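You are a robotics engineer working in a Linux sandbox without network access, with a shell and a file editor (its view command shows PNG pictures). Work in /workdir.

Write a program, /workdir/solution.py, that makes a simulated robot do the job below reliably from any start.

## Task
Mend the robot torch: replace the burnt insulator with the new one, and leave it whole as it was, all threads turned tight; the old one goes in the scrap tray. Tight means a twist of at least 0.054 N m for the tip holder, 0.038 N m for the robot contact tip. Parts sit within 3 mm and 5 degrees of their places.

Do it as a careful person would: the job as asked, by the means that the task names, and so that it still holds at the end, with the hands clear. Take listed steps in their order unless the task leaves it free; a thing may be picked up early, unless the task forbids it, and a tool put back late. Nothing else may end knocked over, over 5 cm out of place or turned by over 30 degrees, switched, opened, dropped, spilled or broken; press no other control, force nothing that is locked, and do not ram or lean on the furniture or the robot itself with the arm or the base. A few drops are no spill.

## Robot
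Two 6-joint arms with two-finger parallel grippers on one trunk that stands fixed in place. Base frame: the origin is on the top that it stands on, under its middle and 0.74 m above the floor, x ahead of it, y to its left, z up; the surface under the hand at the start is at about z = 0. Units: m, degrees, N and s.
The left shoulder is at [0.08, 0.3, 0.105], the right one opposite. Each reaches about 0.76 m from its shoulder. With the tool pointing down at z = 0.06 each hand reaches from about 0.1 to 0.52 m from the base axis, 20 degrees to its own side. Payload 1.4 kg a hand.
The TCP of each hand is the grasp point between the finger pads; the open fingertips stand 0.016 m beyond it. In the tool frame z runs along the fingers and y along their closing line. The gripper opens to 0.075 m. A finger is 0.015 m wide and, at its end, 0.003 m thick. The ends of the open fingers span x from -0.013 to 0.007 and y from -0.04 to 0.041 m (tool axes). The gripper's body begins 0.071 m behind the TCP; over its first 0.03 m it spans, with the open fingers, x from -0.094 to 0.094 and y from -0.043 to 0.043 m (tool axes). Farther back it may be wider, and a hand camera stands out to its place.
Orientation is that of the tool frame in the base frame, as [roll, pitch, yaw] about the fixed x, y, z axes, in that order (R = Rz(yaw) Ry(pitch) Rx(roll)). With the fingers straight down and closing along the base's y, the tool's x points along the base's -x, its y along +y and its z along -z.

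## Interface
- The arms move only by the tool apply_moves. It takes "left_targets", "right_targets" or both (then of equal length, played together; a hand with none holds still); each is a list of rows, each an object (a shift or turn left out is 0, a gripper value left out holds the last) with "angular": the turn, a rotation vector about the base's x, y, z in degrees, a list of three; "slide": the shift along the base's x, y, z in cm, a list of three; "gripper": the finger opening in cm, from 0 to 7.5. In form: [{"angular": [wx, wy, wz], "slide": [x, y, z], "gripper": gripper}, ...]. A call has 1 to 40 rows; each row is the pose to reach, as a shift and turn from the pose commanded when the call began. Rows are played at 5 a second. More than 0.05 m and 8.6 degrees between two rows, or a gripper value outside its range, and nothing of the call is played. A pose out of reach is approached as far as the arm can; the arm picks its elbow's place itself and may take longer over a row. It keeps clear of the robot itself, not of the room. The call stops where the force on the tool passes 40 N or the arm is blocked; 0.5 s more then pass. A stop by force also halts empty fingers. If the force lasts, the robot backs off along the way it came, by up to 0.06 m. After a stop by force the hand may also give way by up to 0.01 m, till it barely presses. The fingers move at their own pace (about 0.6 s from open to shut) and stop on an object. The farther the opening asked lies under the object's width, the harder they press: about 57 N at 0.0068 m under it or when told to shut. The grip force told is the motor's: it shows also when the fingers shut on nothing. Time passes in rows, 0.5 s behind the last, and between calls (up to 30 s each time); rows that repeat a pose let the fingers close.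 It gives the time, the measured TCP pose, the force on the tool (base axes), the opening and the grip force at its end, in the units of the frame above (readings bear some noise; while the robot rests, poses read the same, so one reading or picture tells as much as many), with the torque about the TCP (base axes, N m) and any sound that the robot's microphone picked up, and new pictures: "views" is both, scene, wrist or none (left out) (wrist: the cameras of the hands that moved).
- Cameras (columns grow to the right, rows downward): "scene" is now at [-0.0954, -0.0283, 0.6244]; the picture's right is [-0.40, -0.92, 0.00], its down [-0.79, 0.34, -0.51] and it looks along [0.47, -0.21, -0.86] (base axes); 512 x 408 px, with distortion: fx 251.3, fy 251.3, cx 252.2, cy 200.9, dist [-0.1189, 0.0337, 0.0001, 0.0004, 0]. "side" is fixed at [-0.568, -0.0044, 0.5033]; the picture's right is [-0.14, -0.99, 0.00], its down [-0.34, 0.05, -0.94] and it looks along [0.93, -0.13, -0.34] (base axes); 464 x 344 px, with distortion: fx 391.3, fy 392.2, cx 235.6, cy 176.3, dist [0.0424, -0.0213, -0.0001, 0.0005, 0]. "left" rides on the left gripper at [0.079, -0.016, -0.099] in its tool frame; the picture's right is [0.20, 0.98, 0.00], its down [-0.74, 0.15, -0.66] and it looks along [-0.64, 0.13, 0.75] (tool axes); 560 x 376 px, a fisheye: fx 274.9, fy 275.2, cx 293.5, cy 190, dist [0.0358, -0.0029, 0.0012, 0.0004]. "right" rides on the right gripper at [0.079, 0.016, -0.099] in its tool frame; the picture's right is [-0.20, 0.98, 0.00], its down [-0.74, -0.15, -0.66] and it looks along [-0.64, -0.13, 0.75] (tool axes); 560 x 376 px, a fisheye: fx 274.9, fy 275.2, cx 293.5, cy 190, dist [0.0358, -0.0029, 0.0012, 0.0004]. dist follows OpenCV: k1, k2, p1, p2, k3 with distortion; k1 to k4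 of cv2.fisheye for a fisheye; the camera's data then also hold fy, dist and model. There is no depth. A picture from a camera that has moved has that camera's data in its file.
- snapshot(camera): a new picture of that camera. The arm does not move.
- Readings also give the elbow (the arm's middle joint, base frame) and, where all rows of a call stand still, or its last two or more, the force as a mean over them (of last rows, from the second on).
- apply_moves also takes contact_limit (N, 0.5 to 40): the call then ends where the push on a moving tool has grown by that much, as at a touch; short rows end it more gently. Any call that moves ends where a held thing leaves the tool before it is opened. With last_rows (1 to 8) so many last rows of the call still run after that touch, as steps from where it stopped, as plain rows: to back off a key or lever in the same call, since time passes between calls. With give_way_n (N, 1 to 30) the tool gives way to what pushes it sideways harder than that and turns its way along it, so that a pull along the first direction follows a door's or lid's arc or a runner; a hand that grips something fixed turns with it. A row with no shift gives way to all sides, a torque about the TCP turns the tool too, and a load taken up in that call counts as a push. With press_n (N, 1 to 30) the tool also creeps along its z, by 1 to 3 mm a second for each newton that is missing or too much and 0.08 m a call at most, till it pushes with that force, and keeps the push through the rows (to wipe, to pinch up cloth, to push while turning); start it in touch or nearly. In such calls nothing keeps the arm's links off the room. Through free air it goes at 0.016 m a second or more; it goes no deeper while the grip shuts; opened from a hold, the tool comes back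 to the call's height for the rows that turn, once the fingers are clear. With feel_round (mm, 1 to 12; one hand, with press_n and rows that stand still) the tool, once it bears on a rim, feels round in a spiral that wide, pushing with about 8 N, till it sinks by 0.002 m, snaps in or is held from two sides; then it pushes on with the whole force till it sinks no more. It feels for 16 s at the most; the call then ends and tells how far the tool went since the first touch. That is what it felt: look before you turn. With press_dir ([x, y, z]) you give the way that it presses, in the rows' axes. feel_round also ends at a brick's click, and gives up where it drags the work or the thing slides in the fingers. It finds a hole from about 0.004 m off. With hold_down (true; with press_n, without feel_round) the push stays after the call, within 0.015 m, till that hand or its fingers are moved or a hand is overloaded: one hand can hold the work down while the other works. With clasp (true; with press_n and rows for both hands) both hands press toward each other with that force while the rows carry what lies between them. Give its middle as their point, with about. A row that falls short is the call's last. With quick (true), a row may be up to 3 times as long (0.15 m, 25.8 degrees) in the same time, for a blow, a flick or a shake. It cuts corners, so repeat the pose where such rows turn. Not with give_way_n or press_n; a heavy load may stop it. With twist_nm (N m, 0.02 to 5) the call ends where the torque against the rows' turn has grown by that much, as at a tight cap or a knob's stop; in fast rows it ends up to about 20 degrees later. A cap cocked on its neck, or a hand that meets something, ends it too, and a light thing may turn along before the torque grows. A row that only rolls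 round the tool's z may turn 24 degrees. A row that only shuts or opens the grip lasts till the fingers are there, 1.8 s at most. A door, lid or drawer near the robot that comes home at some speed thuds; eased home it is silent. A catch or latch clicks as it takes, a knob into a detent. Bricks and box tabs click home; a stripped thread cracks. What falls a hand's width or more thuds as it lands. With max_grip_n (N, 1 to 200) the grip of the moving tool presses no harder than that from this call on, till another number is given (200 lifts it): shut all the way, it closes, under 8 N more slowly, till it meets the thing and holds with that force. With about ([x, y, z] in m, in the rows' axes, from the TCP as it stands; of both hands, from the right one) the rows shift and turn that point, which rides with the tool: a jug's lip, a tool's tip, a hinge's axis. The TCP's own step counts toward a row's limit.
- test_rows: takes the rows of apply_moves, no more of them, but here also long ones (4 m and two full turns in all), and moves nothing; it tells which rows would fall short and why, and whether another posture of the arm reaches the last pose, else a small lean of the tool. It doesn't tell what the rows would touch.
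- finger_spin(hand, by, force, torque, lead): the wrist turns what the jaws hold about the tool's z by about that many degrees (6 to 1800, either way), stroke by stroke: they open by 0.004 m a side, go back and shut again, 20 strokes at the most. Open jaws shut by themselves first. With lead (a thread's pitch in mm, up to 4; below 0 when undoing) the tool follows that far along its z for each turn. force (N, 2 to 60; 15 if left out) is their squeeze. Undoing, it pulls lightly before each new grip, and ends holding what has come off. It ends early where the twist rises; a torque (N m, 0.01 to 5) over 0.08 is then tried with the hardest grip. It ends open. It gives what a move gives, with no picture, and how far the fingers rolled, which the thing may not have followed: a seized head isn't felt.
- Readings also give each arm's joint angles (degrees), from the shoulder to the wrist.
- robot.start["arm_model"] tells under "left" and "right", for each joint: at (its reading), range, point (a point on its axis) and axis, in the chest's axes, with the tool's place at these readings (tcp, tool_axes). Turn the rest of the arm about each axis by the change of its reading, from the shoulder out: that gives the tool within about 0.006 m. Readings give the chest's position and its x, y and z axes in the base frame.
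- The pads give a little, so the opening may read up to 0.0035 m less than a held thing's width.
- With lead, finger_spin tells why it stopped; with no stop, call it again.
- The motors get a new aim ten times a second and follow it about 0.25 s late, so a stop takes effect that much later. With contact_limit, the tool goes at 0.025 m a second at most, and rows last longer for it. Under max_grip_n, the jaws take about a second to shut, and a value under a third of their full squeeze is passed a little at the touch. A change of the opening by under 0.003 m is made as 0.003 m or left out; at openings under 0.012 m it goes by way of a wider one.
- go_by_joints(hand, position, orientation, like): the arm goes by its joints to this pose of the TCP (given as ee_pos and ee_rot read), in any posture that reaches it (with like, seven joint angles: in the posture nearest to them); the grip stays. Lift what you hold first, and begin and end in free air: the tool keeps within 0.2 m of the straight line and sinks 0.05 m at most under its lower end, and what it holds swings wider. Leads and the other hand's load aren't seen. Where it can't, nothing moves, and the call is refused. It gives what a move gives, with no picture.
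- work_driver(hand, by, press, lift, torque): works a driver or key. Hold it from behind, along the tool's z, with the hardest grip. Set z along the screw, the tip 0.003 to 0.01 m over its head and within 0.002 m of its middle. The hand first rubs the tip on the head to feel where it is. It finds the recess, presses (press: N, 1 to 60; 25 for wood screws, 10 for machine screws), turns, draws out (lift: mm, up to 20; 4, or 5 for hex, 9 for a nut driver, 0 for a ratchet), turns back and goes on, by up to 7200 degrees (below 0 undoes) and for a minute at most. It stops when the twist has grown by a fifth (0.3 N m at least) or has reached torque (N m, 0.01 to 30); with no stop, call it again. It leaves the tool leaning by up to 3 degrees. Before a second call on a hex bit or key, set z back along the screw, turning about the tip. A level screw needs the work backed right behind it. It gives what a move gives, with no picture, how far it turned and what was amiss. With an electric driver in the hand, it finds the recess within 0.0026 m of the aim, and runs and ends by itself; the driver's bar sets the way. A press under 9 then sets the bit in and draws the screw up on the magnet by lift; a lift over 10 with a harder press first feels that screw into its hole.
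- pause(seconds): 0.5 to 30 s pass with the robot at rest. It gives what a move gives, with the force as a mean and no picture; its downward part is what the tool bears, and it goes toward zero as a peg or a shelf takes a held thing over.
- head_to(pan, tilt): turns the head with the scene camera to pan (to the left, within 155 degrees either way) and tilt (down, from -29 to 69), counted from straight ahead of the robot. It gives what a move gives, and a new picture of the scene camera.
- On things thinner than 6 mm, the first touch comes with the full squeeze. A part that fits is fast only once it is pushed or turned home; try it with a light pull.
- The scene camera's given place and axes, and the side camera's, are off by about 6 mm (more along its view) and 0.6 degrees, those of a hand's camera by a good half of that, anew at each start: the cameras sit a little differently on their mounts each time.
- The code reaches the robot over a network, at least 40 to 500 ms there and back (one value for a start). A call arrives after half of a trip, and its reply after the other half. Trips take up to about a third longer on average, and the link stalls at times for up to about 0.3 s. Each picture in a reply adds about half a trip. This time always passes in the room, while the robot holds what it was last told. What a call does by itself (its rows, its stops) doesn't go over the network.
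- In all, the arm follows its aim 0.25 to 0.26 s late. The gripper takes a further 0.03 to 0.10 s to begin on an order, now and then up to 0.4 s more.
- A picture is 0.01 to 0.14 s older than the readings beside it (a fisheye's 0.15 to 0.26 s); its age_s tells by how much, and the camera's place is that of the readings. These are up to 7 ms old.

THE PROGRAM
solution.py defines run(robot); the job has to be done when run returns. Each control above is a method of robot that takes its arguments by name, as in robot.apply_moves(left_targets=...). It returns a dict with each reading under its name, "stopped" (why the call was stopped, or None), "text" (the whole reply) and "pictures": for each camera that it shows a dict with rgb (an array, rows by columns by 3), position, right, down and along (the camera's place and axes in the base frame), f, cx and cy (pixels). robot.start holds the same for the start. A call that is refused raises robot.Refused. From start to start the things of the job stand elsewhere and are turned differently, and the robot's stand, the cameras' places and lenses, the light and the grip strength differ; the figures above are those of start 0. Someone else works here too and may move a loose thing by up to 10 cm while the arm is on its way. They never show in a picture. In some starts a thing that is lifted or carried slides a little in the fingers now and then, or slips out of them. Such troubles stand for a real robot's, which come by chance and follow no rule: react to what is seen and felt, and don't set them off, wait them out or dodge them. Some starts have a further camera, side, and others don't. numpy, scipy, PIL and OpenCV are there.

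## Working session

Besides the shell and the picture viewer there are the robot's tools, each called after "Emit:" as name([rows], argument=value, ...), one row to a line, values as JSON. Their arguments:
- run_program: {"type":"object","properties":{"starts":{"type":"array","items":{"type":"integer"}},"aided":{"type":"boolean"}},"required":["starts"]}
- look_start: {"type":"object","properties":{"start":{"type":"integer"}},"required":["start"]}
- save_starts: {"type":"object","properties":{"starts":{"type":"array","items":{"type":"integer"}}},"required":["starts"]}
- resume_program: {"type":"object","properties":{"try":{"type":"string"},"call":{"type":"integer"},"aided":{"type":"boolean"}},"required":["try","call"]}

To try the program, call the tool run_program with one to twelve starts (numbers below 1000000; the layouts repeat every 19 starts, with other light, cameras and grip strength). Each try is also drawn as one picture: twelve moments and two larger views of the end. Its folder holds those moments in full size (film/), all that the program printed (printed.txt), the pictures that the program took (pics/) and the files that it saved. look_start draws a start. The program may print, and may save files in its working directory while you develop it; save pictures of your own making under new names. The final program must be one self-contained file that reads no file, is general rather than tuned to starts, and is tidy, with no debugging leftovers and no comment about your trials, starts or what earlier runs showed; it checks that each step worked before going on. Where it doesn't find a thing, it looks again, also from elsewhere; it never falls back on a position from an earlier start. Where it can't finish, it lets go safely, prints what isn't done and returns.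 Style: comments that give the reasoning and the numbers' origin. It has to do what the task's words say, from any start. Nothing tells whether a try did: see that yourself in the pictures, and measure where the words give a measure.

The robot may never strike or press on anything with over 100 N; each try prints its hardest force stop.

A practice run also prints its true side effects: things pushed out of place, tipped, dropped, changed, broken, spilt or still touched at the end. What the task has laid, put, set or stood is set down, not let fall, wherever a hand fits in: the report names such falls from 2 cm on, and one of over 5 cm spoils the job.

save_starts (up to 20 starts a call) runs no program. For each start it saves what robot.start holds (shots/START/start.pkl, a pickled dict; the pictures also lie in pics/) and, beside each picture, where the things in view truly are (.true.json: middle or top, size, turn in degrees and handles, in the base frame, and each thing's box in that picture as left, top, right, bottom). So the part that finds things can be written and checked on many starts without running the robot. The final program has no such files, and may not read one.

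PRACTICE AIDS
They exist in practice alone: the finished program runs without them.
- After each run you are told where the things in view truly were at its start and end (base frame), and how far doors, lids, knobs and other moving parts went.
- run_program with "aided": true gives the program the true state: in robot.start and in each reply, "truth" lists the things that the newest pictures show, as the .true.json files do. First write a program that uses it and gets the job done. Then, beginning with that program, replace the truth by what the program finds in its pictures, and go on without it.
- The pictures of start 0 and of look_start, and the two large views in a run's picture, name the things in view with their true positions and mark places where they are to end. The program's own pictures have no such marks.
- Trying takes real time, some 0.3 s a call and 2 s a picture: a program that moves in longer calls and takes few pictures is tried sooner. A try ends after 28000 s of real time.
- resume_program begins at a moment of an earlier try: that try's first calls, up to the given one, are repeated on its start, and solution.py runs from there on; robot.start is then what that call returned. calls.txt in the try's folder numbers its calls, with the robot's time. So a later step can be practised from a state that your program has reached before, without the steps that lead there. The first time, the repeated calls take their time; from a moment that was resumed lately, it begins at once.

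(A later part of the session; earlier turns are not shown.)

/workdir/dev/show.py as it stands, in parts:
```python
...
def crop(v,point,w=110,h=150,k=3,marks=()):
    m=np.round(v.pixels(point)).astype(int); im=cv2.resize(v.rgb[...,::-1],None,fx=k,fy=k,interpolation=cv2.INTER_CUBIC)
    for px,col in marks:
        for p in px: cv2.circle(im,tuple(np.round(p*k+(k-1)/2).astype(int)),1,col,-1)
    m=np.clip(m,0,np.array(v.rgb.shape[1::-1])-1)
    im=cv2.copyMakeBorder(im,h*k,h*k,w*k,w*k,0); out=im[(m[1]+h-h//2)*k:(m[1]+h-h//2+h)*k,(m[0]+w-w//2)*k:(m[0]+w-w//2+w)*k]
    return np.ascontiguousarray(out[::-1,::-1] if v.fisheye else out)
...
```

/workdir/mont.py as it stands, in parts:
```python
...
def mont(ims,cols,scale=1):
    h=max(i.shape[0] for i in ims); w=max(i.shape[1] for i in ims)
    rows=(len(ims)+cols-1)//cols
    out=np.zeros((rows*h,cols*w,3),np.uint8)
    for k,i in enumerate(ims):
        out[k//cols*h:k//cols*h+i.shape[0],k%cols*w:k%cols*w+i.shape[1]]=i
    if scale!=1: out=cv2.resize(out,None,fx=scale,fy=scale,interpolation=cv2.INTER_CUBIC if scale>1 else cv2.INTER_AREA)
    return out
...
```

View /workdir/pics/a.png

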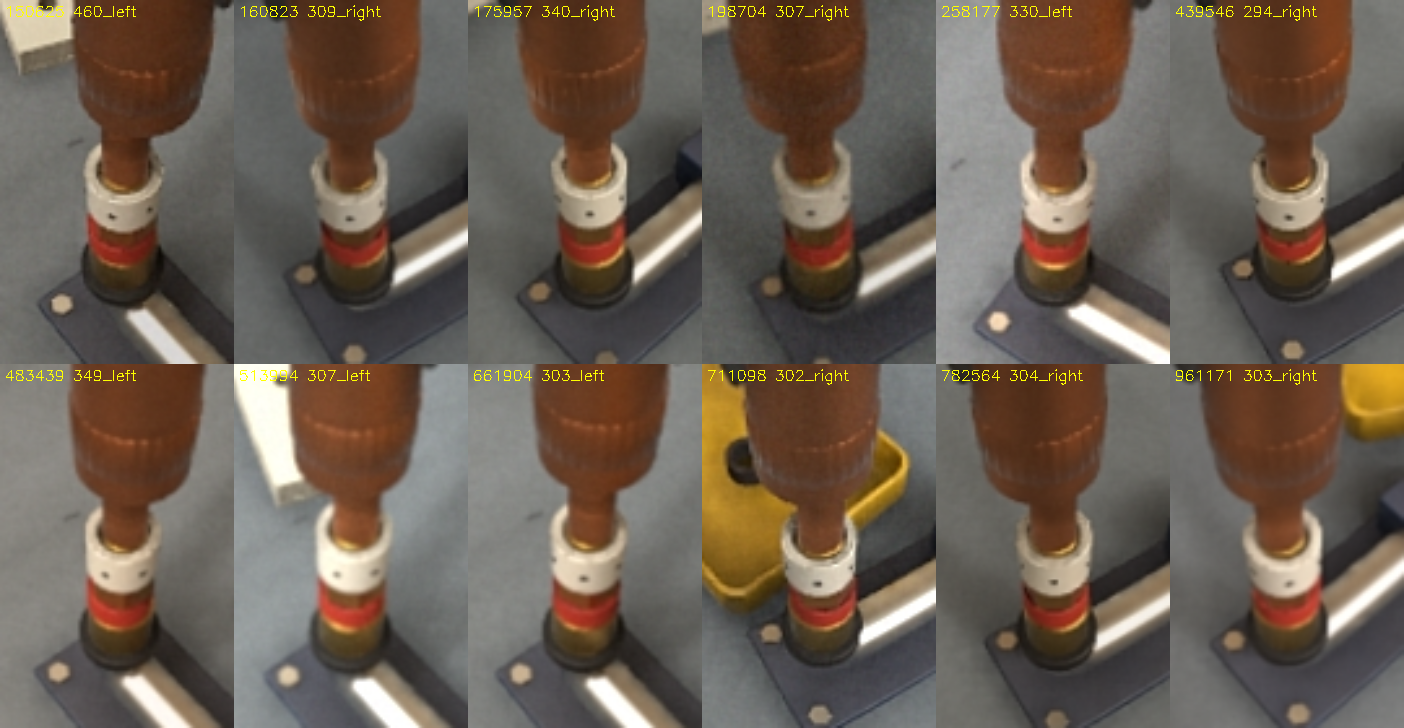

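View /workdir/runs/040_start150625/film.png

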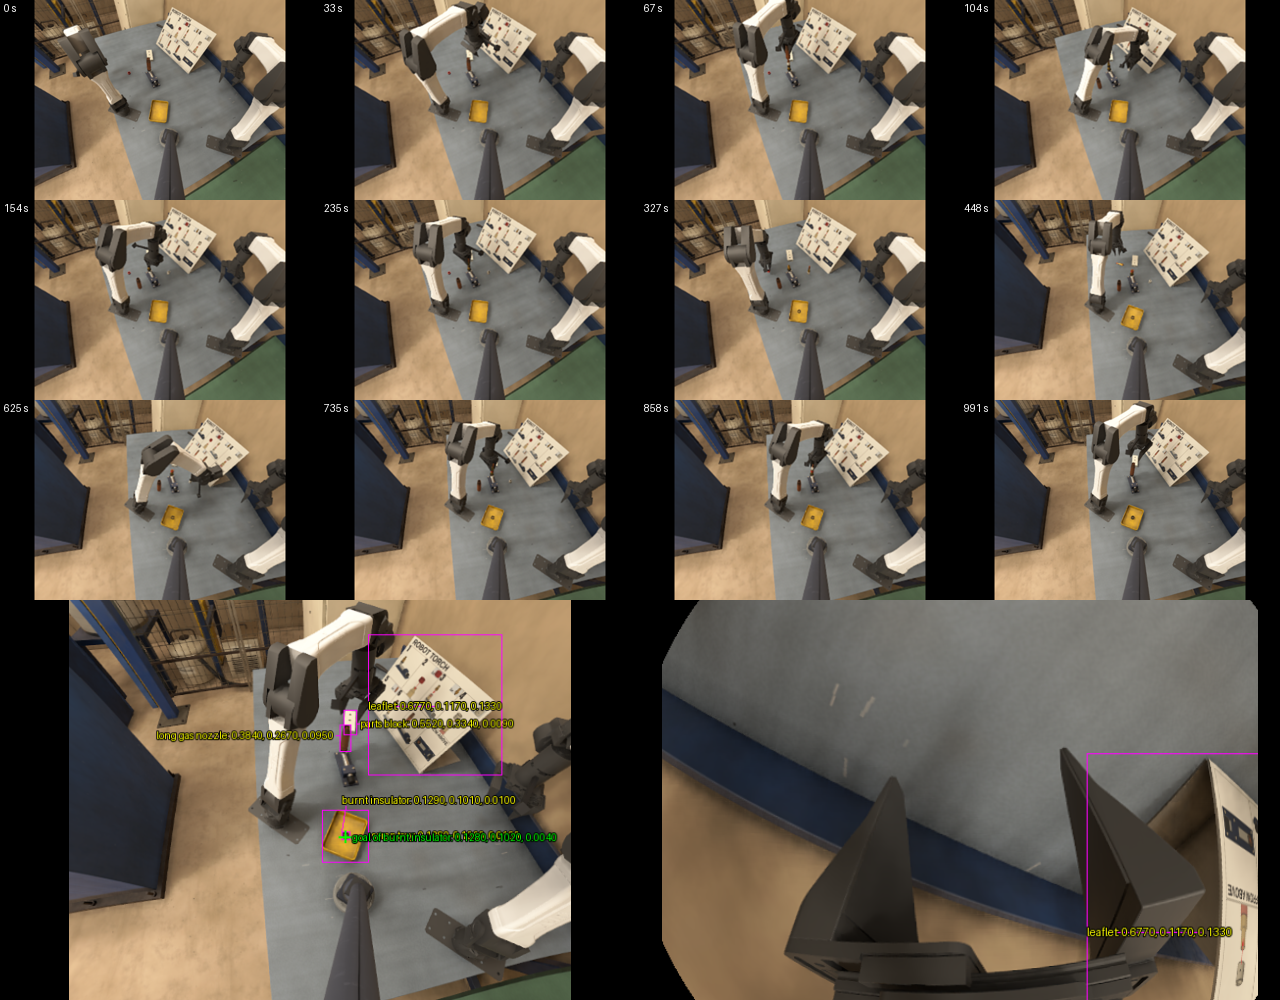

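Emit:
run_program(starts=[632081,325118,139318,190127,554719,538494,173258,352336,195116,677817,545146,161993])

```text
start 632081: the program ran to its end; ended at 607 s after 286 calls; force stops 0; side effects: none; picture: runs/041_start632081/film.png
truly, at the start (base frame, m): new insulator middle [0.28, 0.241, 0.006], turned -105.0 degrees; robot contact tip middle [0.313, 0.196, 0.123], turned -135.0 degrees; long gas nozzle middle [0.313, 0.196, 0.095], turned -135.0 degrees; scrap top [0.147, 0.137, 0.004], turned -112.0 degrees; parts block middle [0.484, 0.141, 0.009], turned -134.0 degrees; scrap tray middle [0.147, 0.137, 0.013], turned -112.0 degrees; leaflet middle [0.528, -0.051, 0.133], turned -137.0 degrees
truly, at the end (base frame, m): new insulator middle [0.314, 0.196, 0.076], turned -68.0 degrees; robot contact tip middle [0.313, 0.196, 0.123], turned 44.0 degrees; long gas nozzle middle [0.314, 0.196, 0.095], turned -129.0 degrees; burnt insulator middle [0.148, 0.144, 0.01], turned -100.0 degrees; scrap top [0.147, 0.137, 0.004], turned -112.0 degrees; parts block middle [0.484, 0.141, 0.009], turned -134.0 degrees; scrap tray middle [0.147, 0.137, 0.013], turned -112.0 degrees; leaflet middle [0.528, -0.051, 0.133], turned -137.0 degrees
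The torch is mended.

start 325118: the program ran to its end; ended at 698 s after 281 calls; force stops 0; side effects: none; picture: runs/041_start325118/film.png
truly, at the start (base frame, m): new insulator middle [0.237, -0.32, 0.006], turned 92.0 degrees; robot contact tip middle [0.299, -0.182, 0.123], turned -45.0 degrees; long gas nozzle middle [0.299, -0.182, 0.095], turned -45.0 degrees; scrap top [0.445, -0.44, 0.004], turned -18.0 degrees; magnifying glass middle [0.204, 0.43, 0.009], turned -20.0 degrees; scrap tray middle [0.445, -0.44, 0.013], turned -18.0 degrees; parts block middle [0.258, -0.068, 0.009], turned -53.0 degrees; leaflet middle [0.495, 0.045, 0.133], turned -50.0 degrees
truly, at the end (base frame, m): new insulator middle [0.299, -0.181, 0.076], turned 130.0 degrees; robot contact tip middle [0.299, -0.182, 0.123], turned -165.0 degrees; long gas nozzle middle [0.299, -0.182, 0.095], turned -47.0 degrees; burnt insulator middle [0.435, -0.435, 0.01], turned -137.0 degrees; scrap top [0.445, -0.44, 0.004], turned -18.0 degrees; magnifying glass middle [0.204, 0.43, 0.009], turned -20.0 degrees; parts block middle [0.258, -0.068, 0.009], turned -53.0 degrees; leaflet middle [0.495, 0.045, 0.133], turned -50.0 degrees; scrap tray middle [0.445, -0.44, 0.013], turned -18.0 degrees
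The torch is mended.

start 139318: the program ran to its end; ended at 684 s after 290 calls; force stops 0; side effects: none; picture: runs/041_start139318/film.png
truly, at the start (base frame, m): new insulator middle [0.267, -0.253, 0.006], turned -152.0 degrees; robot contact tip middle [0.334, -0.217, 0.123], turned -45.0 degrees; long gas nozzle middle [0.334, -0.217, 0.095], turned -45.0 degrees; scrap top [0.54, -0.396, 0.004], turned -30.0 degrees; magnifying glass middle [0.239, 0.395, 0.009], turned -20.0 degrees; scrap tray middle [0.54, -0.396, 0.013], turned -30.0 degrees; leaflet middle [0.621, -0.15, 0.133], turned -33.0 degrees; parts block middle [0.143, -0.082, 0.009], turned -32.0 degrees
truly, at the end (base frame, m): new insulator middle [0.334, -0.218, 0.076], turned 166.0 degrees; robot contact tip middle [0.334, -0.217, 0.123], turned 135.0 degrees; long gas nozzle middle [0.334, -0.217, 0.095], turned -46.0 degrees; burnt insulator middle [0.531, -0.386, 0.01], turned -42.0 degrees; scrap top [0.54, -0.396, 0.004], turned -30.0 degrees; magnifying glass middle [0.239, 0.395, 0.009], turned -20.0 degrees; parts block middle [0.143, -0.082, 0.009], turned -32.0 degrees; leaflet middle [0.621, -0.15, 0.133], turned -33.0 degrees; scrap tray middle [0.54, -0.396, 0.013], turned -30.0 degrees
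Trying again: the nozzle has slid in the fingers.
The torch is mended.

start 190127: the program ran to its end; ended at 2793 s after 1199 calls; force stops 0; side effects: none; picture: runs/041_start190127/film.png
truly, at the start (base frame, m): new insulator middle [0.057, -0.077, 0.006], turned 28.0 degrees; long gas nozzle middle [0.228, -0.111, 0.095], turned -45.0 degrees; scrap top [0.352, -0.304, 0.004], turned -77.0 degrees; scrap tray middle [0.352, -0.304, 0.013], turned -77.0 degrees; magnifying glass middle [0.133, 0.501, 0.009], turned -20.0 degrees; leaflet middle [0.477, 0.03, 0.133], turned -64.0 degrees; parts block middle [0.165, 0.014, 0.009], turned -24.0 degrees
truly, at the end (base frame, m): new insulator middle [0.229, -0.111, 0.076], turned 74.0 degrees; gas diffuser middle [0.345, -0.031, 0.009], turned -148.0 degrees; tip holder middle [0.343, -0.029, 0.029], turned -45.0 degrees; robot contact tip middle [0.343, -0.029, 0.058], turned -45.0 degrees; long gas nozzle middle [0.223, -0.249, 0.047], turned -14.0 degrees; burnt insulator middle [0.351, -0.298, 0.01], turned -79.0 degrees; scrap top [0.352, -0.304, 0.004], turned -77.0 degrees; leaflet middle [0.477, 0.03, 0.133], turned -64.0 degrees; parts block middle [0.165, 0.014, 0.009], turned -24.0 degrees; magnifying glass middle [0.133, 0.501, 0.009], turned -20.0 degrees; scrap tray middle [0.352, -0.304, 0.013], turned -77.0 degrees
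Trying again: the nozzle has slid in the fingers.
Trying again: the diffuser has slid in the fingers.
Trying again: the tip holder did not come off.
Trying again: the fingers did not close on the tip holder.
Trying again: the fingers did not close on the tip holder.
Trying again: the fingers did not close on the tip holder.
Trying again: the fingers did not close on the tip holder.
Trying again: the fingers did not close on the tip holder.
Trying again: the fingers did not close on the tip holder.
Trying again: the fingers did not close on the tip holder.
Trying again: the fingers did not close on the tip holder.
Trying again: the fingers did not close on the tip holder.
Trying again: the fingers did not close on the tip holder.
Trying again: the tip holder has slid in the fingers.
Trying again: the tip holder has slid in the fingers.
Trying again: the tip holder is not standing.
Trying again: the tip holder is not standing.
Trying again: the burnt insulator did not come off.
Trying again: the burnt insulator did not come off.
Trying again: the burnt insulator did not come off.
Trying again: the burnt insulator has slid in the fingers.
Trying again: the tip holder did not come tight on its seat.
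Trying again: the tip holder did not come tight on its seat.
Trying again: the fingers did not close on the tip holder.
Trying again: the fingers did not close on the tip holder.
Trying again: the fingers did not close on the tip holder.
Trying again: the fingers did not close on the tip holder.
Trying again: the fingers did not close on the tip holder.
Trying again: the fingers did not close on the tip holder.
Trying again: the fingers did not close on the tip holder.
Trying again: the fingers did not close on the tip holder.
Trying again: the tip holder did not come off.
Trying again: the fingers did not close on the tip holder.
Trying again: the fingers did not close on the tip holder.
Trying again: the tip holder has slid in the fingers.
Trying again: the tip holder is not standing.
Trying again: the tip holder is not standing.
Trying again: the tip holder did not go in.
Trying again: the tip holder has slid in the fingers.
Trying again: the tip holder is not standing.
Trying again: the tip holder did not go in.
Stopped: the step kept going astray. Not done: screw in the tip holder; tighten the contact tip; fit the diffuser; push on the nozzle.

start 554719: the program ran to its end; ended at 705 s after 283 calls; force stops 0; side effects: none; picture: runs/041_start554719/film.png
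truly, at the start (base frame, m): new insulator middle [0.238, 0.192, 0.006], turned -78.0 degrees; long gas nozzle middle [0.384, 0.267, 0.095], turned -135.0 degrees; scrap top [0.218, 0.327, 0.004], turned -28.0 degrees; scrap tray middle [0.218, 0.327, 0.013], turned -28.0 degrees; leaflet middle [0.595, -0.025, 0.133], turned -130.0 degrees
truly, at the end (base frame, m): new insulator middle [0.384, 0.266, 0.076], turned 52.0 degrees; robot contact tip middle [0.384, 0.267, 0.123], turned 41.0 degrees; long gas nozzle middle [0.384, 0.266, 0.095], turned -137.0 degrees; burnt insulator middle [0.237, 0.313, 0.01], turned -29.0 degrees; scrap top [0.218, 0.327, 0.004], turned -28.0 degrees; scrap tray middle [0.218, 0.327, 0.013], turned -28.0 degrees; parts block middle [0.621, 0.304, 0.009], turned -174.0 degrees; leaflet middle [0.595, -0.025, 0.133], turned -130.0 degrees
The torch is mended.

start 538494: the program ran to its end; ended at 662 s after 290 calls; force stops 0; side effects: none; picture: runs/041_start538494/film.png
truly, at the start (base frame, m): new insulator middle [0.186, -0.187, 0.006], turned -27.0 degrees; robot contact tip middle [0.299, -0.182, 0.123], turned -45.0 degrees; long gas nozzle middle [0.299, -0.182, 0.095], turned -45.0 degrees; scrap top [0.371, -0.414, 0.004], turned -50.0 degrees; scrap tray middle [0.371, -0.414, 0.013], turned -50.0 degrees; magnifying glass middle [0.204, 0.43, 0.009], turned -20.0 degrees; leaflet middle [0.514, 0.048, 0.133], turned -36.0 degrees; parts block middle [0.177, -0.032, 0.009], turned -81.0 degrees
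truly, at the end (base frame, m): new insulator middle [0.299, -0.182, 0.076], turned -106.0 degrees; robot contact tip middle [0.299, -0.182, 0.123], turned 135.0 degrees; long gas nozzle middle [0.299, -0.182, 0.095], turned -45.0 degrees; burnt insulator middle [0.374, -0.413, 0.01], turned -64.0 degrees; scrap top [0.371, -0.414, 0.004], turned -50.0 degrees; magnifying glass middle [0.204, 0.43, 0.009], turned -20.0 degrees; parts block middle [0.177, -0.032, 0.009], turned -81.0 degrees; scrap tray middle [0.371, -0.414, 0.013], turned -50.0 degrees; leaflet middle [0.514, 0.048, 0.133], turned -36.0 degrees
The torch is mended.

start 173258: the program ran to its end; ended at 638 s after 284 calls; force stops 0; side effects: none; picture: runs/041_start173258/film.png
truly, at the start (base frame, m): new insulator middle [0.452, 0.442, 0.006], turned 53.0 degrees; robot contact tip middle [0.384, 0.267, 0.123], turned -135.0 degrees; long gas nozzle middle [0.384, 0.267, 0.095], turned -135.0 degrees; scrap top [0.135, 0.113, 0.004], turned -167.0 degrees; leaflet middle [0.669, 0.098, 0.133], turned -133.0 degrees; scrap tray middle [0.135, 0.113, 0.013], turned -167.0 degrees; parts block middle [0.578, 0.379, 0.009], turned -109.0 degrees
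truly, at the end (base frame, m): new insulator middle [0.384, 0.266, 0.076], turned 27.0 degrees; robot contact tip middle [0.384, 0.267, 0.123], turned 41.0 degrees; long gas nozzle middle [0.385, 0.267, 0.095], turned -139.0 degrees; burnt insulator middle [0.137, 0.117, 0.01], turned 144.0 degrees; scrap top [0.135, 0.113, 0.004], turned -167.0 degrees; parts block middle [0.578, 0.379, 0.009], turned -109.0 degrees; leaflet middle [0.669, 0.098, 0.133], turned -133.0 degrees; scrap tray middle [0.135, 0.113, 0.013], turned -167.0 degrees
The torch is mended.

start 352336: the program ran to its end; ended at 344 s after 145 calls; force stops 0; side effects: none; picture: runs/041_start352336/film.png
truly, at the start (base frame, m): new insulator middle [0.179, -0.199, 0.006], turned -111.0 degrees; long gas nozzle middle [0.299, -0.182, 0.095], turned -45.0 degrees; scrap top [0.372, -0.351, 0.004], turned -22.0 degrees; scrap tray middle [0.372, -0.351, 0.013], turned -22.0 degrees; magnifying glass middle [0.204, 0.43, 0.009], turned -20.0 degrees; parts block middle [0.179, 0.026, 0.009], turned -72.0 degrees; leaflet middle [0.558, -0.009, 0.133], turned -56.0 degrees
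truly, at the end (base frame, m): new insulator middle [0.179, -0.199, 0.006], turned -111.0 degrees; gas diffuser middle [0.125, -0.058, 0.01], turned -7.0 degrees; tip holder middle [0.289, -0.025, 0.008], turned 159.0 degrees; robot contact tip middle [0.279, -0.053, 0.007], turned 159.0 degrees; long gas nozzle middle [0.42, -0.118, 0.047], turned 0.0 degrees; burnt insulator middle [0.299, -0.182, 0.076], turned -45.0 degrees; scrap top [0.372, -0.351, 0.004], turned -22.0 degrees; magnifying glass middle [0.204, 0.43, 0.009], turned -20.0 degrees; scrap tray middle [0.372, -0.351, 0.013], turned -22.0 degrees; parts block middle [0.179, 0.026, 0.009], turned -72.0 degrees; leaflet middle [0.558, -0.009, 0.133], turned -56.0 degrees
Trying again: the tip holder has slid in the fingers.
Trying again: the tip holder is not standing.
Stopped: the tip holder was not found. Not done: unscrew the tip holder; put the burnt insulator in the tray; fit the new insulator; screw in the tip holder; tighten the contact tip; fit the diffuser; push on the nozzle.

start 195116: the program ran to its end; ended at 642 s after 277 calls; force stops 0; side effects: none; picture: runs/041_start195116/film.png
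truly, at the start (base frame, m): new insulator middle [0.293, 0.084, 0.006], turned -115.0 degrees; robot contact tip middle [0.313, 0.196, 0.123], turned -135.0 degrees; long gas nozzle middle [0.313, 0.196, 0.095], turned -135.0 degrees; scrap top [0.206, 0.021, 0.004], turned -126.0 degrees; parts block middle [0.515, 0.363, 0.009], turned -168.0 degrees; leaflet middle [0.569, 0.032, 0.133], turned -146.0 degrees; scrap tray middle [0.206, 0.021, 0.013], turned -126.0 degrees
truly, at the end (base frame, m): new insulator middle [0.313, 0.196, 0.076], turned -138.0 degrees; robot contact tip middle [0.313, 0.196, 0.123], turned 46.0 degrees; long gas nozzle middle [0.313, 0.196, 0.095], turned -132.0 degrees; burnt insulator middle [0.209, 0.017, 0.01], turned -126.0 degrees; scrap top [0.206, 0.021, 0.004], turned -126.0 degrees; scrap tray middle [0.206, 0.021, 0.013], turned -126.0 degrees; leaflet middle [0.569, 0.032, 0.133], turned -146.0 degrees; parts block middle [0.515, 0.363, 0.009], turned -168.0 degrees
The torch is mended.

start 677817: the program ran to its end; ended at 705 s after 284 calls; force stops 0; side effects: none; picture: runs/041_start677817/film.png
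truly, at the start (base frame, m): new insulator middle [0.226, -0.145, 0.006], turned -50.0 degrees; robot contact tip middle [0.299, -0.182, 0.123], turned -45.0 degrees; long gas nozzle middle [0.299, -0.182, 0.095], turned -45.0 degrees; scrap top [0.424, -0.428, 0.004], turned -16.0 degrees; scrap tray middle [0.424, -0.428, 0.013], turned -16.0 degrees; magnifying glass middle [0.204, 0.43, 0.009], turned -20.0 degrees; parts block middle [0.197, -0.04, 0.009], turned -61.0 degrees; leaflet middle [0.533, 0.031, 0.133], turned -38.0 degrees
truly, at the end (base frame, m): new insulator middle [0.299, -0.181, 0.076], turned -68.0 degrees; robot contact tip middle [0.299, -0.182, 0.123], turned 147.0 degrees; long gas nozzle middle [0.299, -0.182, 0.095], turned -47.0 degrees; burnt insulator middle [0.419, -0.428, 0.01], turned -33.0 degrees; scrap top [0.424, -0.428, 0.004], turned -16.0 degrees; magnifying glass middle [0.204, 0.43, 0.009], turned -20.0 degrees; parts block middle [0.197, -0.04, 0.009], turned -61.0 degrees; leaflet middle [0.533, 0.031, 0.133], turned -38.0 degrees; scrap tray middle [0.424, -0.428, 0.013], turned -16.0 degrees
The torch is mended.

start 545146: the program ran to its end; ended at 778 s after 306 calls; force stops 0; side effects: none; picture: runs/041_start545146/film.png
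truly, at the start (base frame, m): new insulator middle [0.321, -0.26, 0.006], turned 57.0 degrees; robot contact tip middle [0.334, -0.217, 0.123], turned -45.0 degrees; long gas nozzle middle [0.334, -0.217, 0.095], turned -45.0 degrees; scrap top [0.536, -0.404, 0.004], turned -67.0 degrees; magnifying glass middle [0.239, 0.395, 0.009], turned -20.0 degrees; scrap tray middle [0.536, -0.404, 0.013], turned -67.0 degrees; parts block middle [0.293, -0.079, 0.009], turned -15.0 degrees; leaflet middle [0.574, -0.08, 0.133], turned -50.0 degrees
truly, at the end (base frame, m): new insulator middle [0.335, -0.217, 0.076], turned 48.0 degrees; robot contact tip middle [0.334, -0.217, 0.123], turned 135.0 degrees; long gas nozzle middle [0.335, -0.217, 0.095], turned -50.0 degrees; burnt insulator middle [0.535, -0.392, 0.01], turned -62.0 degrees; scrap top [0.536, -0.404, 0.004], turned -67.0 degrees; magnifying glass middle [0.239, 0.395, 0.009], turned -20.0 degrees; parts block middle [0.293, -0.079, 0.009], turned -15.0 degrees; leaflet middle [0.574, -0.08, 0.133], turned -50.0 degrees; scrap tray middle [0.536, -0.404, 0.013], turned -67.0 degrees
The torch is mended.

start 161993: the program ran to its end; ended at 626 s after 283 calls; force stops 0; side effects: none; picture: runs/041_start161993/film.png
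truly, at the start (base frame, m): new insulator middle [0.432, -0.158, 0.006], turned 14.0 degrees; robot contact tip middle [0.334, -0.217, 0.123], turned -45.0 degrees; long gas nozzle middle [0.334, -0.217, 0.095], turned -45.0 degrees; scrap top [0.504, -0.285, 0.004], turned -75.0 degrees; magnifying glass middle [0.239, 0.395, 0.009], turned -20.0 degrees; scrap tray middle [0.504, -0.285, 0.013], turned -75.0 degrees; parts block middle [0.161, -0.128, 0.009], turned -56.0 degrees; leaflet middle [0.708, -0.041, 0.133], turned -44.0 degrees
truly, at the end (base frame, m): new insulator middle [0.334, -0.217, 0.076], turned 58.0 degrees; robot contact tip middle [0.334, -0.217, 0.123], turned 134.0 degrees; long gas nozzle middle [0.334, -0.217, 0.095], turned -45.0 degrees; burnt insulator middle [0.507, -0.286, 0.01], turned -45.0 degrees; scrap top [0.504, -0.285, 0.004], turned -75.0 degrees; magnifying glass middle [0.239, 0.395, 0.009], turned -20.0 degrees; scrap tray middle [0.504, -0.285, 0.013], turned -75.0 degrees; parts block middle [0.161, -0.128, 0.009], turned -56.0 degrees; leaflet middle [0.708, -0.041, 0.133], turned -44.0 degrees
The torch is mended.
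```

```bash
cd /workdir && ls runs/041_start190127/pics | head -80 | tr '\n' ' '; echo; ls runs/041_start352336/pics | tail -40 | tr '\n' ' '; cat mont.py; ls dev
```

```text
000_left.json 000_left.png 000_right.json 000_right.png 000_scene.json 000_scene.png 000_side.json 000_side.png 003_right.json 003_right.png 006_right.json 006_right.png 009_right.json 009_right.png 010_scene.json 010_scene.png 012_right.json 012_right.png 015_right.json 015_right.png 017_right.json 017_right.png 020_right.json 020_right.png 022_right.json 022_right.png 025_right.json 025_right.png 026_scene.json 026_scene.png 028_right.json 028_right.png 031_right.json 031_right.png 034_right.json 034_right.png 045_right.json 045_right.png 046_right.json 046_right.png 049_right.json 049_right.png 051_right.json 051_right.png 057_right.json 057_right.png 067_right.json 067_right.png 071_right.json 071_right.png 073_right.json 073_right.png 078_right.json 078_right.png 1006_right.json 1006_right.png 1029_right.json 1029_right.png 1049_right.json 1049_right.png 1069_right.json 1069_right.png 1087_right.json 1087_right.png 1098_right.json 1098_right.png 1100_right.json 1100_right.png 1103_right.json 1103_right.png 1117_right.json 1117_right.png 1119_right.json 1119_right.png 1121_right.json 1121_right.png 1123_right.json 1123_right.png 1127_right.json 1127_right.png 
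075_right.json 075_right.png 135_right.json 135_right.png 137_right.json 137_right.png 148_right.json 148_right.png 151_right.json 151_right.png 152_scene.json 152_scene.png 153_scene.json 153_scene.png 154_scene.json 154_scene.png 156_right.json 156_right.png 158_right.json 158_right.png 160_right.json 160_right.png 161_scene.json 161_scene.png 163_right.json 163_right.png 164_scene.json 164_scene.png 167_right.json 167_right.png 168_scene.json 168_scene.png 170_right.json 170_right.png 171_scene.json 171_scene.png 173_right.json 173_right.png 174_scene.json 174_scene.png import cv2,numpy as np,sys
def mont(ims,cols,scale=1):
    h=max(i.shape[0] for i in ims); w=max(i.shape[1] for i in ims)
    rows=(len(ims)+cols-1)//cols
    out=np.zeros((rows*h,cols*w,3),np.uint8)
    for k,i in enumerate(ims):
        out[k//cols*h:k//cols*h+i.shape[0],k%cols*w:k%cols*w+i.shape[1]]=i
    if scale!=1: out=cv2.resize(out,None,fx=scale,fy=scale,interpolation=cv2.INTER_CUBIC if scale>1 else cv2.INTER_AREA)
    return out
if __name__=='__main__':
    for a,(lo,hi) in enumerate([(0,9),(9,19)]):
        ims=[]
        for s in range(lo,hi):
            i=cv2.imread(f'shots/{s}/pics/000_scene.png'); cv2.putText(i,str(s),(5,25),0,0.8,(0,255,255),2); ims.append(i)
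        cv2.imwrite(f'pics/scenes{a}.png',mont(ims,3 if a==0 else 4))
ba.py
build.py
cam.py
core.py
dbg1.py
dbg2.py
drop.py
e1.py
e10.py
e11.py
e12.py
e2.py
e3.py
e4.py
e5.py
e6.py
e7.py
e8.py
e9.py
e9a.py
ed.py
held.views
kin.py
lib0.py
lost.py
m.py
mock.py
p1.py
p10.py
p11.py
p12.py
p2.py
p3.py
p4.py
p5.py
p6.py
p7.py
p8.py
p9.py
pk.py
plot.py
show.py
sum.sh
t1.py
t10.py
t11.py
t12.py
t13.py
t14.py
t15.py
t16.py
t17.py
t18.py
t19.py
t2.py
t20.py
t21.py
t22.py
t23.py
t24.py
t25.py
t26.py
t27.py
t28.py
t29.py
t3.py
t30.py
t31.py
t32.py
t33.py
t34.py
t35.py
t36.py
t37.py
t38.py
t39.py
t4.py
t40.py
t41.py
t42.py
t43.py
t44.py
t5.py
t6.py
t7.py
t8.py
t9.py
v1.py
v2.py
v3.py
x.py
```

```bash
cd /workdir && cat src/c_calib.py
```

```text
# ---------------------------------------------------------------- calibration

# A finger's outline as the hand's camera sees it, in mm: tool x, y beyond half the opening, tool z.
# Corners 0-2 run up its outer edge, 3-5 up its inner one; triangulated from pictures at several openings.
FINGER = np.array([[5.73, 2.89, 14.83], [5.79, 7.56, -11.74], [5.99, 22.27, -47.61],
                   [5.22, 0.49, 16.71], [-6.54, -0.38, 14.19], [-54.07, 2.40, -38.47]]) * MM
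FINGER_EDGES = [(0, 1, 8), (1, 2, 14), (4, 3, 3), (5, 4, 20), (3, 0, 1)]  # from, to, samples
# The hull of a finger with the rail behind it, a little generous, for masking it in pictures.
FINGER_HULL = np.array([[6.5, 0, 17], [6.5, 3.5, 17], [-7.5, 0, 17], [-7.5, 3.5, 17], [7, 0, -55], [7, 27, -55],
                        [-68, 0, -55], [-68, 27, -55], [-68, 0, -75], [0, 0, -75], [0, 30, -75]]) * MM


def finger_outline(hand, view, mount):
    """Pixels along both fingers' outlines, and their outward normals."""
    points, ahead = [], []
    for side in (-1, 1):
        corners = FINGER * [1, side, 1] + [0, side * view.width / 2, 0]
        for a, b, count in FINGER_EDGES:
            points.append(np.linspace(corners[a], corners[b], count + 2)[1:-1])
            ahead.append(points[-1] + side * 1e-3 * (corners[b] - corners[a]))
    at, axes = hand.camera(mount)
    pixels, further = (view.lens((np.vstack(x) - at) @ axes) for x in (points, ahead))
    along = unit(further - pixels)
    return pixels, np.c_[along[:, 1], -along[:, 0]]


def gripper_mask(view, at, axes, grow, hull=FINGER_HULL):
    """True where the hand itself hides the view of a camera with this place and these axes in the tool frame."""
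    mask = np.zeros(view.rgb.shape[:2], np.uint8)
    rail = np.array([[x, y, z] for x in (-0.085, 0.0) for y in np.linspace(-0.055, 0.055, 7) for z in (-0.058, -0.1)])
    for body in [hull * [1, s, 1] + [0, s * view.width / 2, 0] for s in (-1, 1)] + [rail]:
        pixels = view.lens((body - at) @ axes)
        cv2.fillConvexPoly(mask, cv2.convexHull(np.round(pixels).astype(np.int32)), 1)
    return cv2.dilate(mask, np.ones((2 * grow + 1, 2 * grow + 1))) > 0


def grey_of(view):
    return cv2.GaussianBlur(view.rgb.astype(np.float32).mean(2), (0, 0), 0.7)


def guess_mount(hand, views):
    """The camera's shift on its mount, by trying all within 10 mm: dark fingers on a lighter ground."""
    shifts = np.stack(np.meshgrid(*[np.arange(-10, 10.1, 0.8)] * 3), -1).reshape(-1, 3)
    score = np.zeros(len(shifts))
    for view in views:
        level = np.log(grey_of(view) + 8)
        gx, gy = cv2.Sobel(level, cv2.CV_32F, 1, 0) / 8, cv2.Sobel(level, cv2.CV_32F, 0, 1) / 8
        normals = finger_outline(hand, view, np.zeros(6))[1]
        pixels, J = slopes(lambda s: finger_outline(hand, view, np.r_[s, 0, 0, 0])[0], np.zeros(3), 1.0)
        u, v = np.round(pixels + np.einsum("ndk,ck->cnd", J, shifts)).astype(int).transpose(2, 0, 1)
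        u, v = np.clip(u, 0, level.shape[1] - 1), np.clip(v, 0, level.shape[0] - 1)
        score += np.clip(gx[v, u] * normals[:, 0] + gy[v, u] * normals[:, 1], -0.02, 0.1).mean(1)
    return np.r_[shifts[score.argmax()], 0, 0, 0]


def finger_edges(hand, view, mount, reach):
    """The fingers' edges as found near their expected place: pixels, normals, and which are sound."""
    pixels, normals = finger_outline(hand, view, mount)
    offsets = np.arange(-reach - 2, reach + 2.01, 0.25)
    profile = sample(grey_of(view), pixels[:, None] + offsets[:, None] * normals[:, None])
    shift, rise = peak(4 * gaussian_filter1d(profile, 2, axis=1, order=1)[:, 8:-8], offsets[8:-8])
    return pixels + shift[:, None] * normals, normals, (rise > 2) & (np.abs(shift) < reach - 0.2)


def match_features(hand, views):
    """Points of the room seen in three or more views: (view, point, pixel) of each sighting, and the points."""
    sift = cv2.SIFT_create(1200, contrastThreshold=0.015, enable_precise_upscale=True)
    found = []
    for view in views:
        grey = view.rgb.astype(np.float32).mean(2)
        grey = np.clip(grey * 230 / np.percentile(grey, 98), 0, 255).astype(np.uint8)
        grid = np.dstack(np.meshgrid(np.arange(grey.shape[1]), np.arange(grey.shape[0])))
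        free = view.shows(grid, 4) & ~gripper_mask(view, *hand.camera(), 6)
        keys, descriptors = sift.detectAndCompute(grey, free.astype(np.uint8))
        pixels = np.array([k.pt for k in keys]).reshape(-1, 2)
        found.append((pixels, view.local_rays(pixels), descriptors))
    parent = {}

    def root(key):
        while parent.setdefault(key, key) != key:
            key = parent[key]
        return key

    for i, j in itertools.combinations(range(len(views)), 2):
        if min(len(found[i][0]), len(found[j][0])) < 15:
            continue
        pairs = np.array([(m.queryIdx, m.trainIdx) for m, second in
                          cv2.BFMatcher().knnMatch(found[i][2], found[j][2], k=2)
                          if m.distance < 0.75 * second.distance]).reshape(-1, 2).astype(int)
        a, b = found[i][1][pairs[:, 0]], found[j][1][pairs[:, 1]]
        # First by the poses as read (good to some degrees), then by the pair's own epipolar geometry.
        across = unit(np.cross(views[j].p - views[i].p, a @ views[i].R.T))
        near = np.abs((across * (b @ views[j].R.T)).sum(1)) < 0.15
        pairs, a, b = pairs[near], a[near], b[near]
        if len(pairs) < 15:
            continue
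        E, agree = cv2.findEssentialMat(a[:, :2] / a[:, 2:], b[:, :2] / b[:, 2:], np.eye(3), cv2.USAC_MAGSAC,
                                        0.999, 0.003)
        if E is not None and agree.sum() >= 12:
            for m, n in pairs[agree[:, 0] > 0]:
                parent[root((i, m))] = root((j, n))
    tracks = {}
    for key in list(parent):
        tracks.setdefault(root(key), []).append(key)
    sightings, points = [], []
    for track in tracks.values():
        if len(track) < 3 or len({i for i, _ in track}) < len(track):
            continue
        eyes = np.array([views[i].p for i, _ in track])
        rays = np.array([views[i].R @ found[i][1][k] for i, k in track])
        across = np.eye(3) - rays[:, :, None] * rays[:, None, :]
        point = eyes[0] + rays[0]  # far away, where the rays are all but parallel
        if np.linalg.eigvalsh(across.sum(0))[0] > 2e-3:
            point = np.linalg.solve(across.sum(0), np.einsum("nij,nj->i", across, eyes))
        if ((point - eyes) * rays).sum(1).min() > 0.04:
            sightings += [(i, len(points), *found[i][0][k]) for i, k in track]
            points.append(point)
    sightings = np.array(sightings).reshape(-1, 4)
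    return sightings[:, 0].astype(int), sightings[:, 1].astype(int), sightings[:, 2:], np.array(points)


def calibrate(hand, views):
    """Find the joints' offsets and the camera's mount by a bundle adjustment over the views.

    The room's features tie the camera to the joints, the fingers' outlines tie it to the tool.
    Each view's joints may differ a little from the model (play and sag). Returns the points
    of the room.
    """
    hand.mount = guess_mount(hand, [v for v in views if v.width > 0.04][:4])
    for view in views:
        hand.place(view)
    seen_in, which, seen_at, points = match_features(hand, views)
    if len(points) < 25:
        raise Trouble("the hand's camera found too little to calibrate the arm on")
    n = len(views)
    joints = np.array([v.q for v in views])
    spread = np.r_[[0.01, 0.6, 0.6, 2.0, 2.0, 3.0], [3.5] * 3, [0.3] * 3, [0.06, 0.03, 0.03, 0.05, 0.07, 0.05] * n]
    x = np.r_[hand.offset, hand.mount, np.zeros(6 * n)]
    noise = 0.4  # px

    def misses(x, points):
        p, R = hand.chain.pose(joints + x[:6] + x[12:].reshape(n, 6))
        at, axes = hand.camera(x[6:12])
        local = np.einsum("nji,nj->ni", (R @ axes)[seen_in], points[which] - (p + R @ at)[seen_in])
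        return views[0].lens(local) - seen_at

    for round_ in range(16):
        tolerance = max(0.7, 12 * 0.6 ** round_)
        miss = misses(x, points)
        weight = (1 / np.sqrt(1 + (miss ** 2).sum(1) / tolerance ** 2) / noise)[:, None, None]
        shared = np.stack([misses(x + 1e-4 * e, points) - miss for e in np.eye(len(x))[:12]], -1) / 1e-4 * weight
        Jx = np.zeros((len(miss), 2, len(x)))
        Jx[:, :, :12] = shared
        for k in range(6):
            Jx[np.arange(len(miss)), :, 12 + 6 * seen_in + k] = shared[:, :, k]
        Jp = np.stack([misses(x, points + 1e-6 * e) - miss for e in np.eye(3)], -1) / 1e-6 * weight
        miss = miss * weight[:, 0]
        flat = Jx.reshape(-1, len(x))
        H, g = flat.T @ flat + np.diag(spread ** -2.0), flat.T @ miss.ravel() + x / spread ** 2
        # The outline's errors are mostly the model's, the same in every view, so the views share one weight.
        fingers = [v for v in views if v.width > 0.04]
        for view in fingers:
            edge, normals, sound = finger_edges(hand, view, x[6:12], 4 if round_ < 3 else 2)
            off, J = slopes(lambda m: ((finger_outline(hand, view, m)[0] - edge) * normals).sum(1), x[6:12], 1e-3)
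            w = sound / (1 + (off / (2.0 if round_ < 3 else 0.5)) ** 2) / (0.3 ** 2 * len(fingers))
            H[6:12, 6:12] += J.T @ (J * w[:, None])
            g[6:12] += J.T @ (off * w)
        # The points are eliminated (Schur complement), each lightly held where it is.
        V = np.tile(np.eye(3), (len(points), 1, 1)) * 100.0
        W, gp = np.zeros((len(points), 3, len(x))), np.zeros((len(points), 3))
        np.add.at(V, which, Jp.transpose(0, 2, 1) @ Jp)
        np.add.at(W, which, Jp.transpose(0, 2, 1) @ Jx)
        np.add.at(gp, which, np.einsum("nki,nk->ni", Jp, miss))
        Vi = np.linalg.inv(V)
        VW = Vi @ W
        S = H - W.reshape(-1, len(x)).T @ VW.reshape(-1, len(x))
        step = -np.linalg.solve(S, g - np.einsum("nia,ni->a", VW, gp))
        x += step
        points = points - np.einsum("nij,nj->ni", Vi, gp) - VW @ step
    hand.offset, hand.mount = x[:6], x[6:12]
    for view, own in zip(views, x[12:].reshape(n, 6)):
        view.q = view.q + own
        hand.place(view)
    error = np.linalg.norm(misses(x, points), axis=1)
    return points[np.bincount(which, error < 1.0, len(points)) >= 3]
```

```bash
cd /workdir && python3 - <<'E'
import glob,cv2,numpy as np,os
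from mont import mont
def sheet(d,nums,out,cols,crop=None,scale=1):
    ims=[]
    for n in nums:
        f=glob.glob(f'{d}/pics/{n:03d}_*.png')[0]; im=cv2.imread(f)
        if 'scene' not in f: im=np.ascontiguousarray(im[::-1,::-1])
        if crop: im=im[crop[0]:crop[1],crop[2]:crop[3]].copy()
        cv2.putText(im,str(n),(4,16),0,0.55,(0,255,255),2); ims.append(im)
    cv2.imwrite(out,mont(ims,cols,scale))
sheet('runs/041_start190127',[3,6,9,12,15,17,20,22,25,28,31,34],'pics/a.png',4,None,0.7)
ns=sorted(int(os.path.basename(f).split('_')[0]) for f in glob.glob('runs/041_start190127/pics/*right.png'))
print(ns[:60])
sheet('runs/041_start190127',[n for n in ns if n>40][:15],'pics/b.png',5,(20,330,140,420),1.1)
E
```

```text
[0, 3, 6, 9, 12, 15, 17, 20, 22, 25, 28, 31, 34, 45, 46, 49, 51, 57, 67, 71, 73, 78, 244, 246, 250, 252, 256, 259, 262, 264, 266, 269, 280, 283, 285, 290, 292, 294, 296, 299, 301, 305, 307, 315, 329, 356, 358, 360, 363, 367, 369, 371, 373, 378, 380, 393, 395, 397, 399, 402]
```

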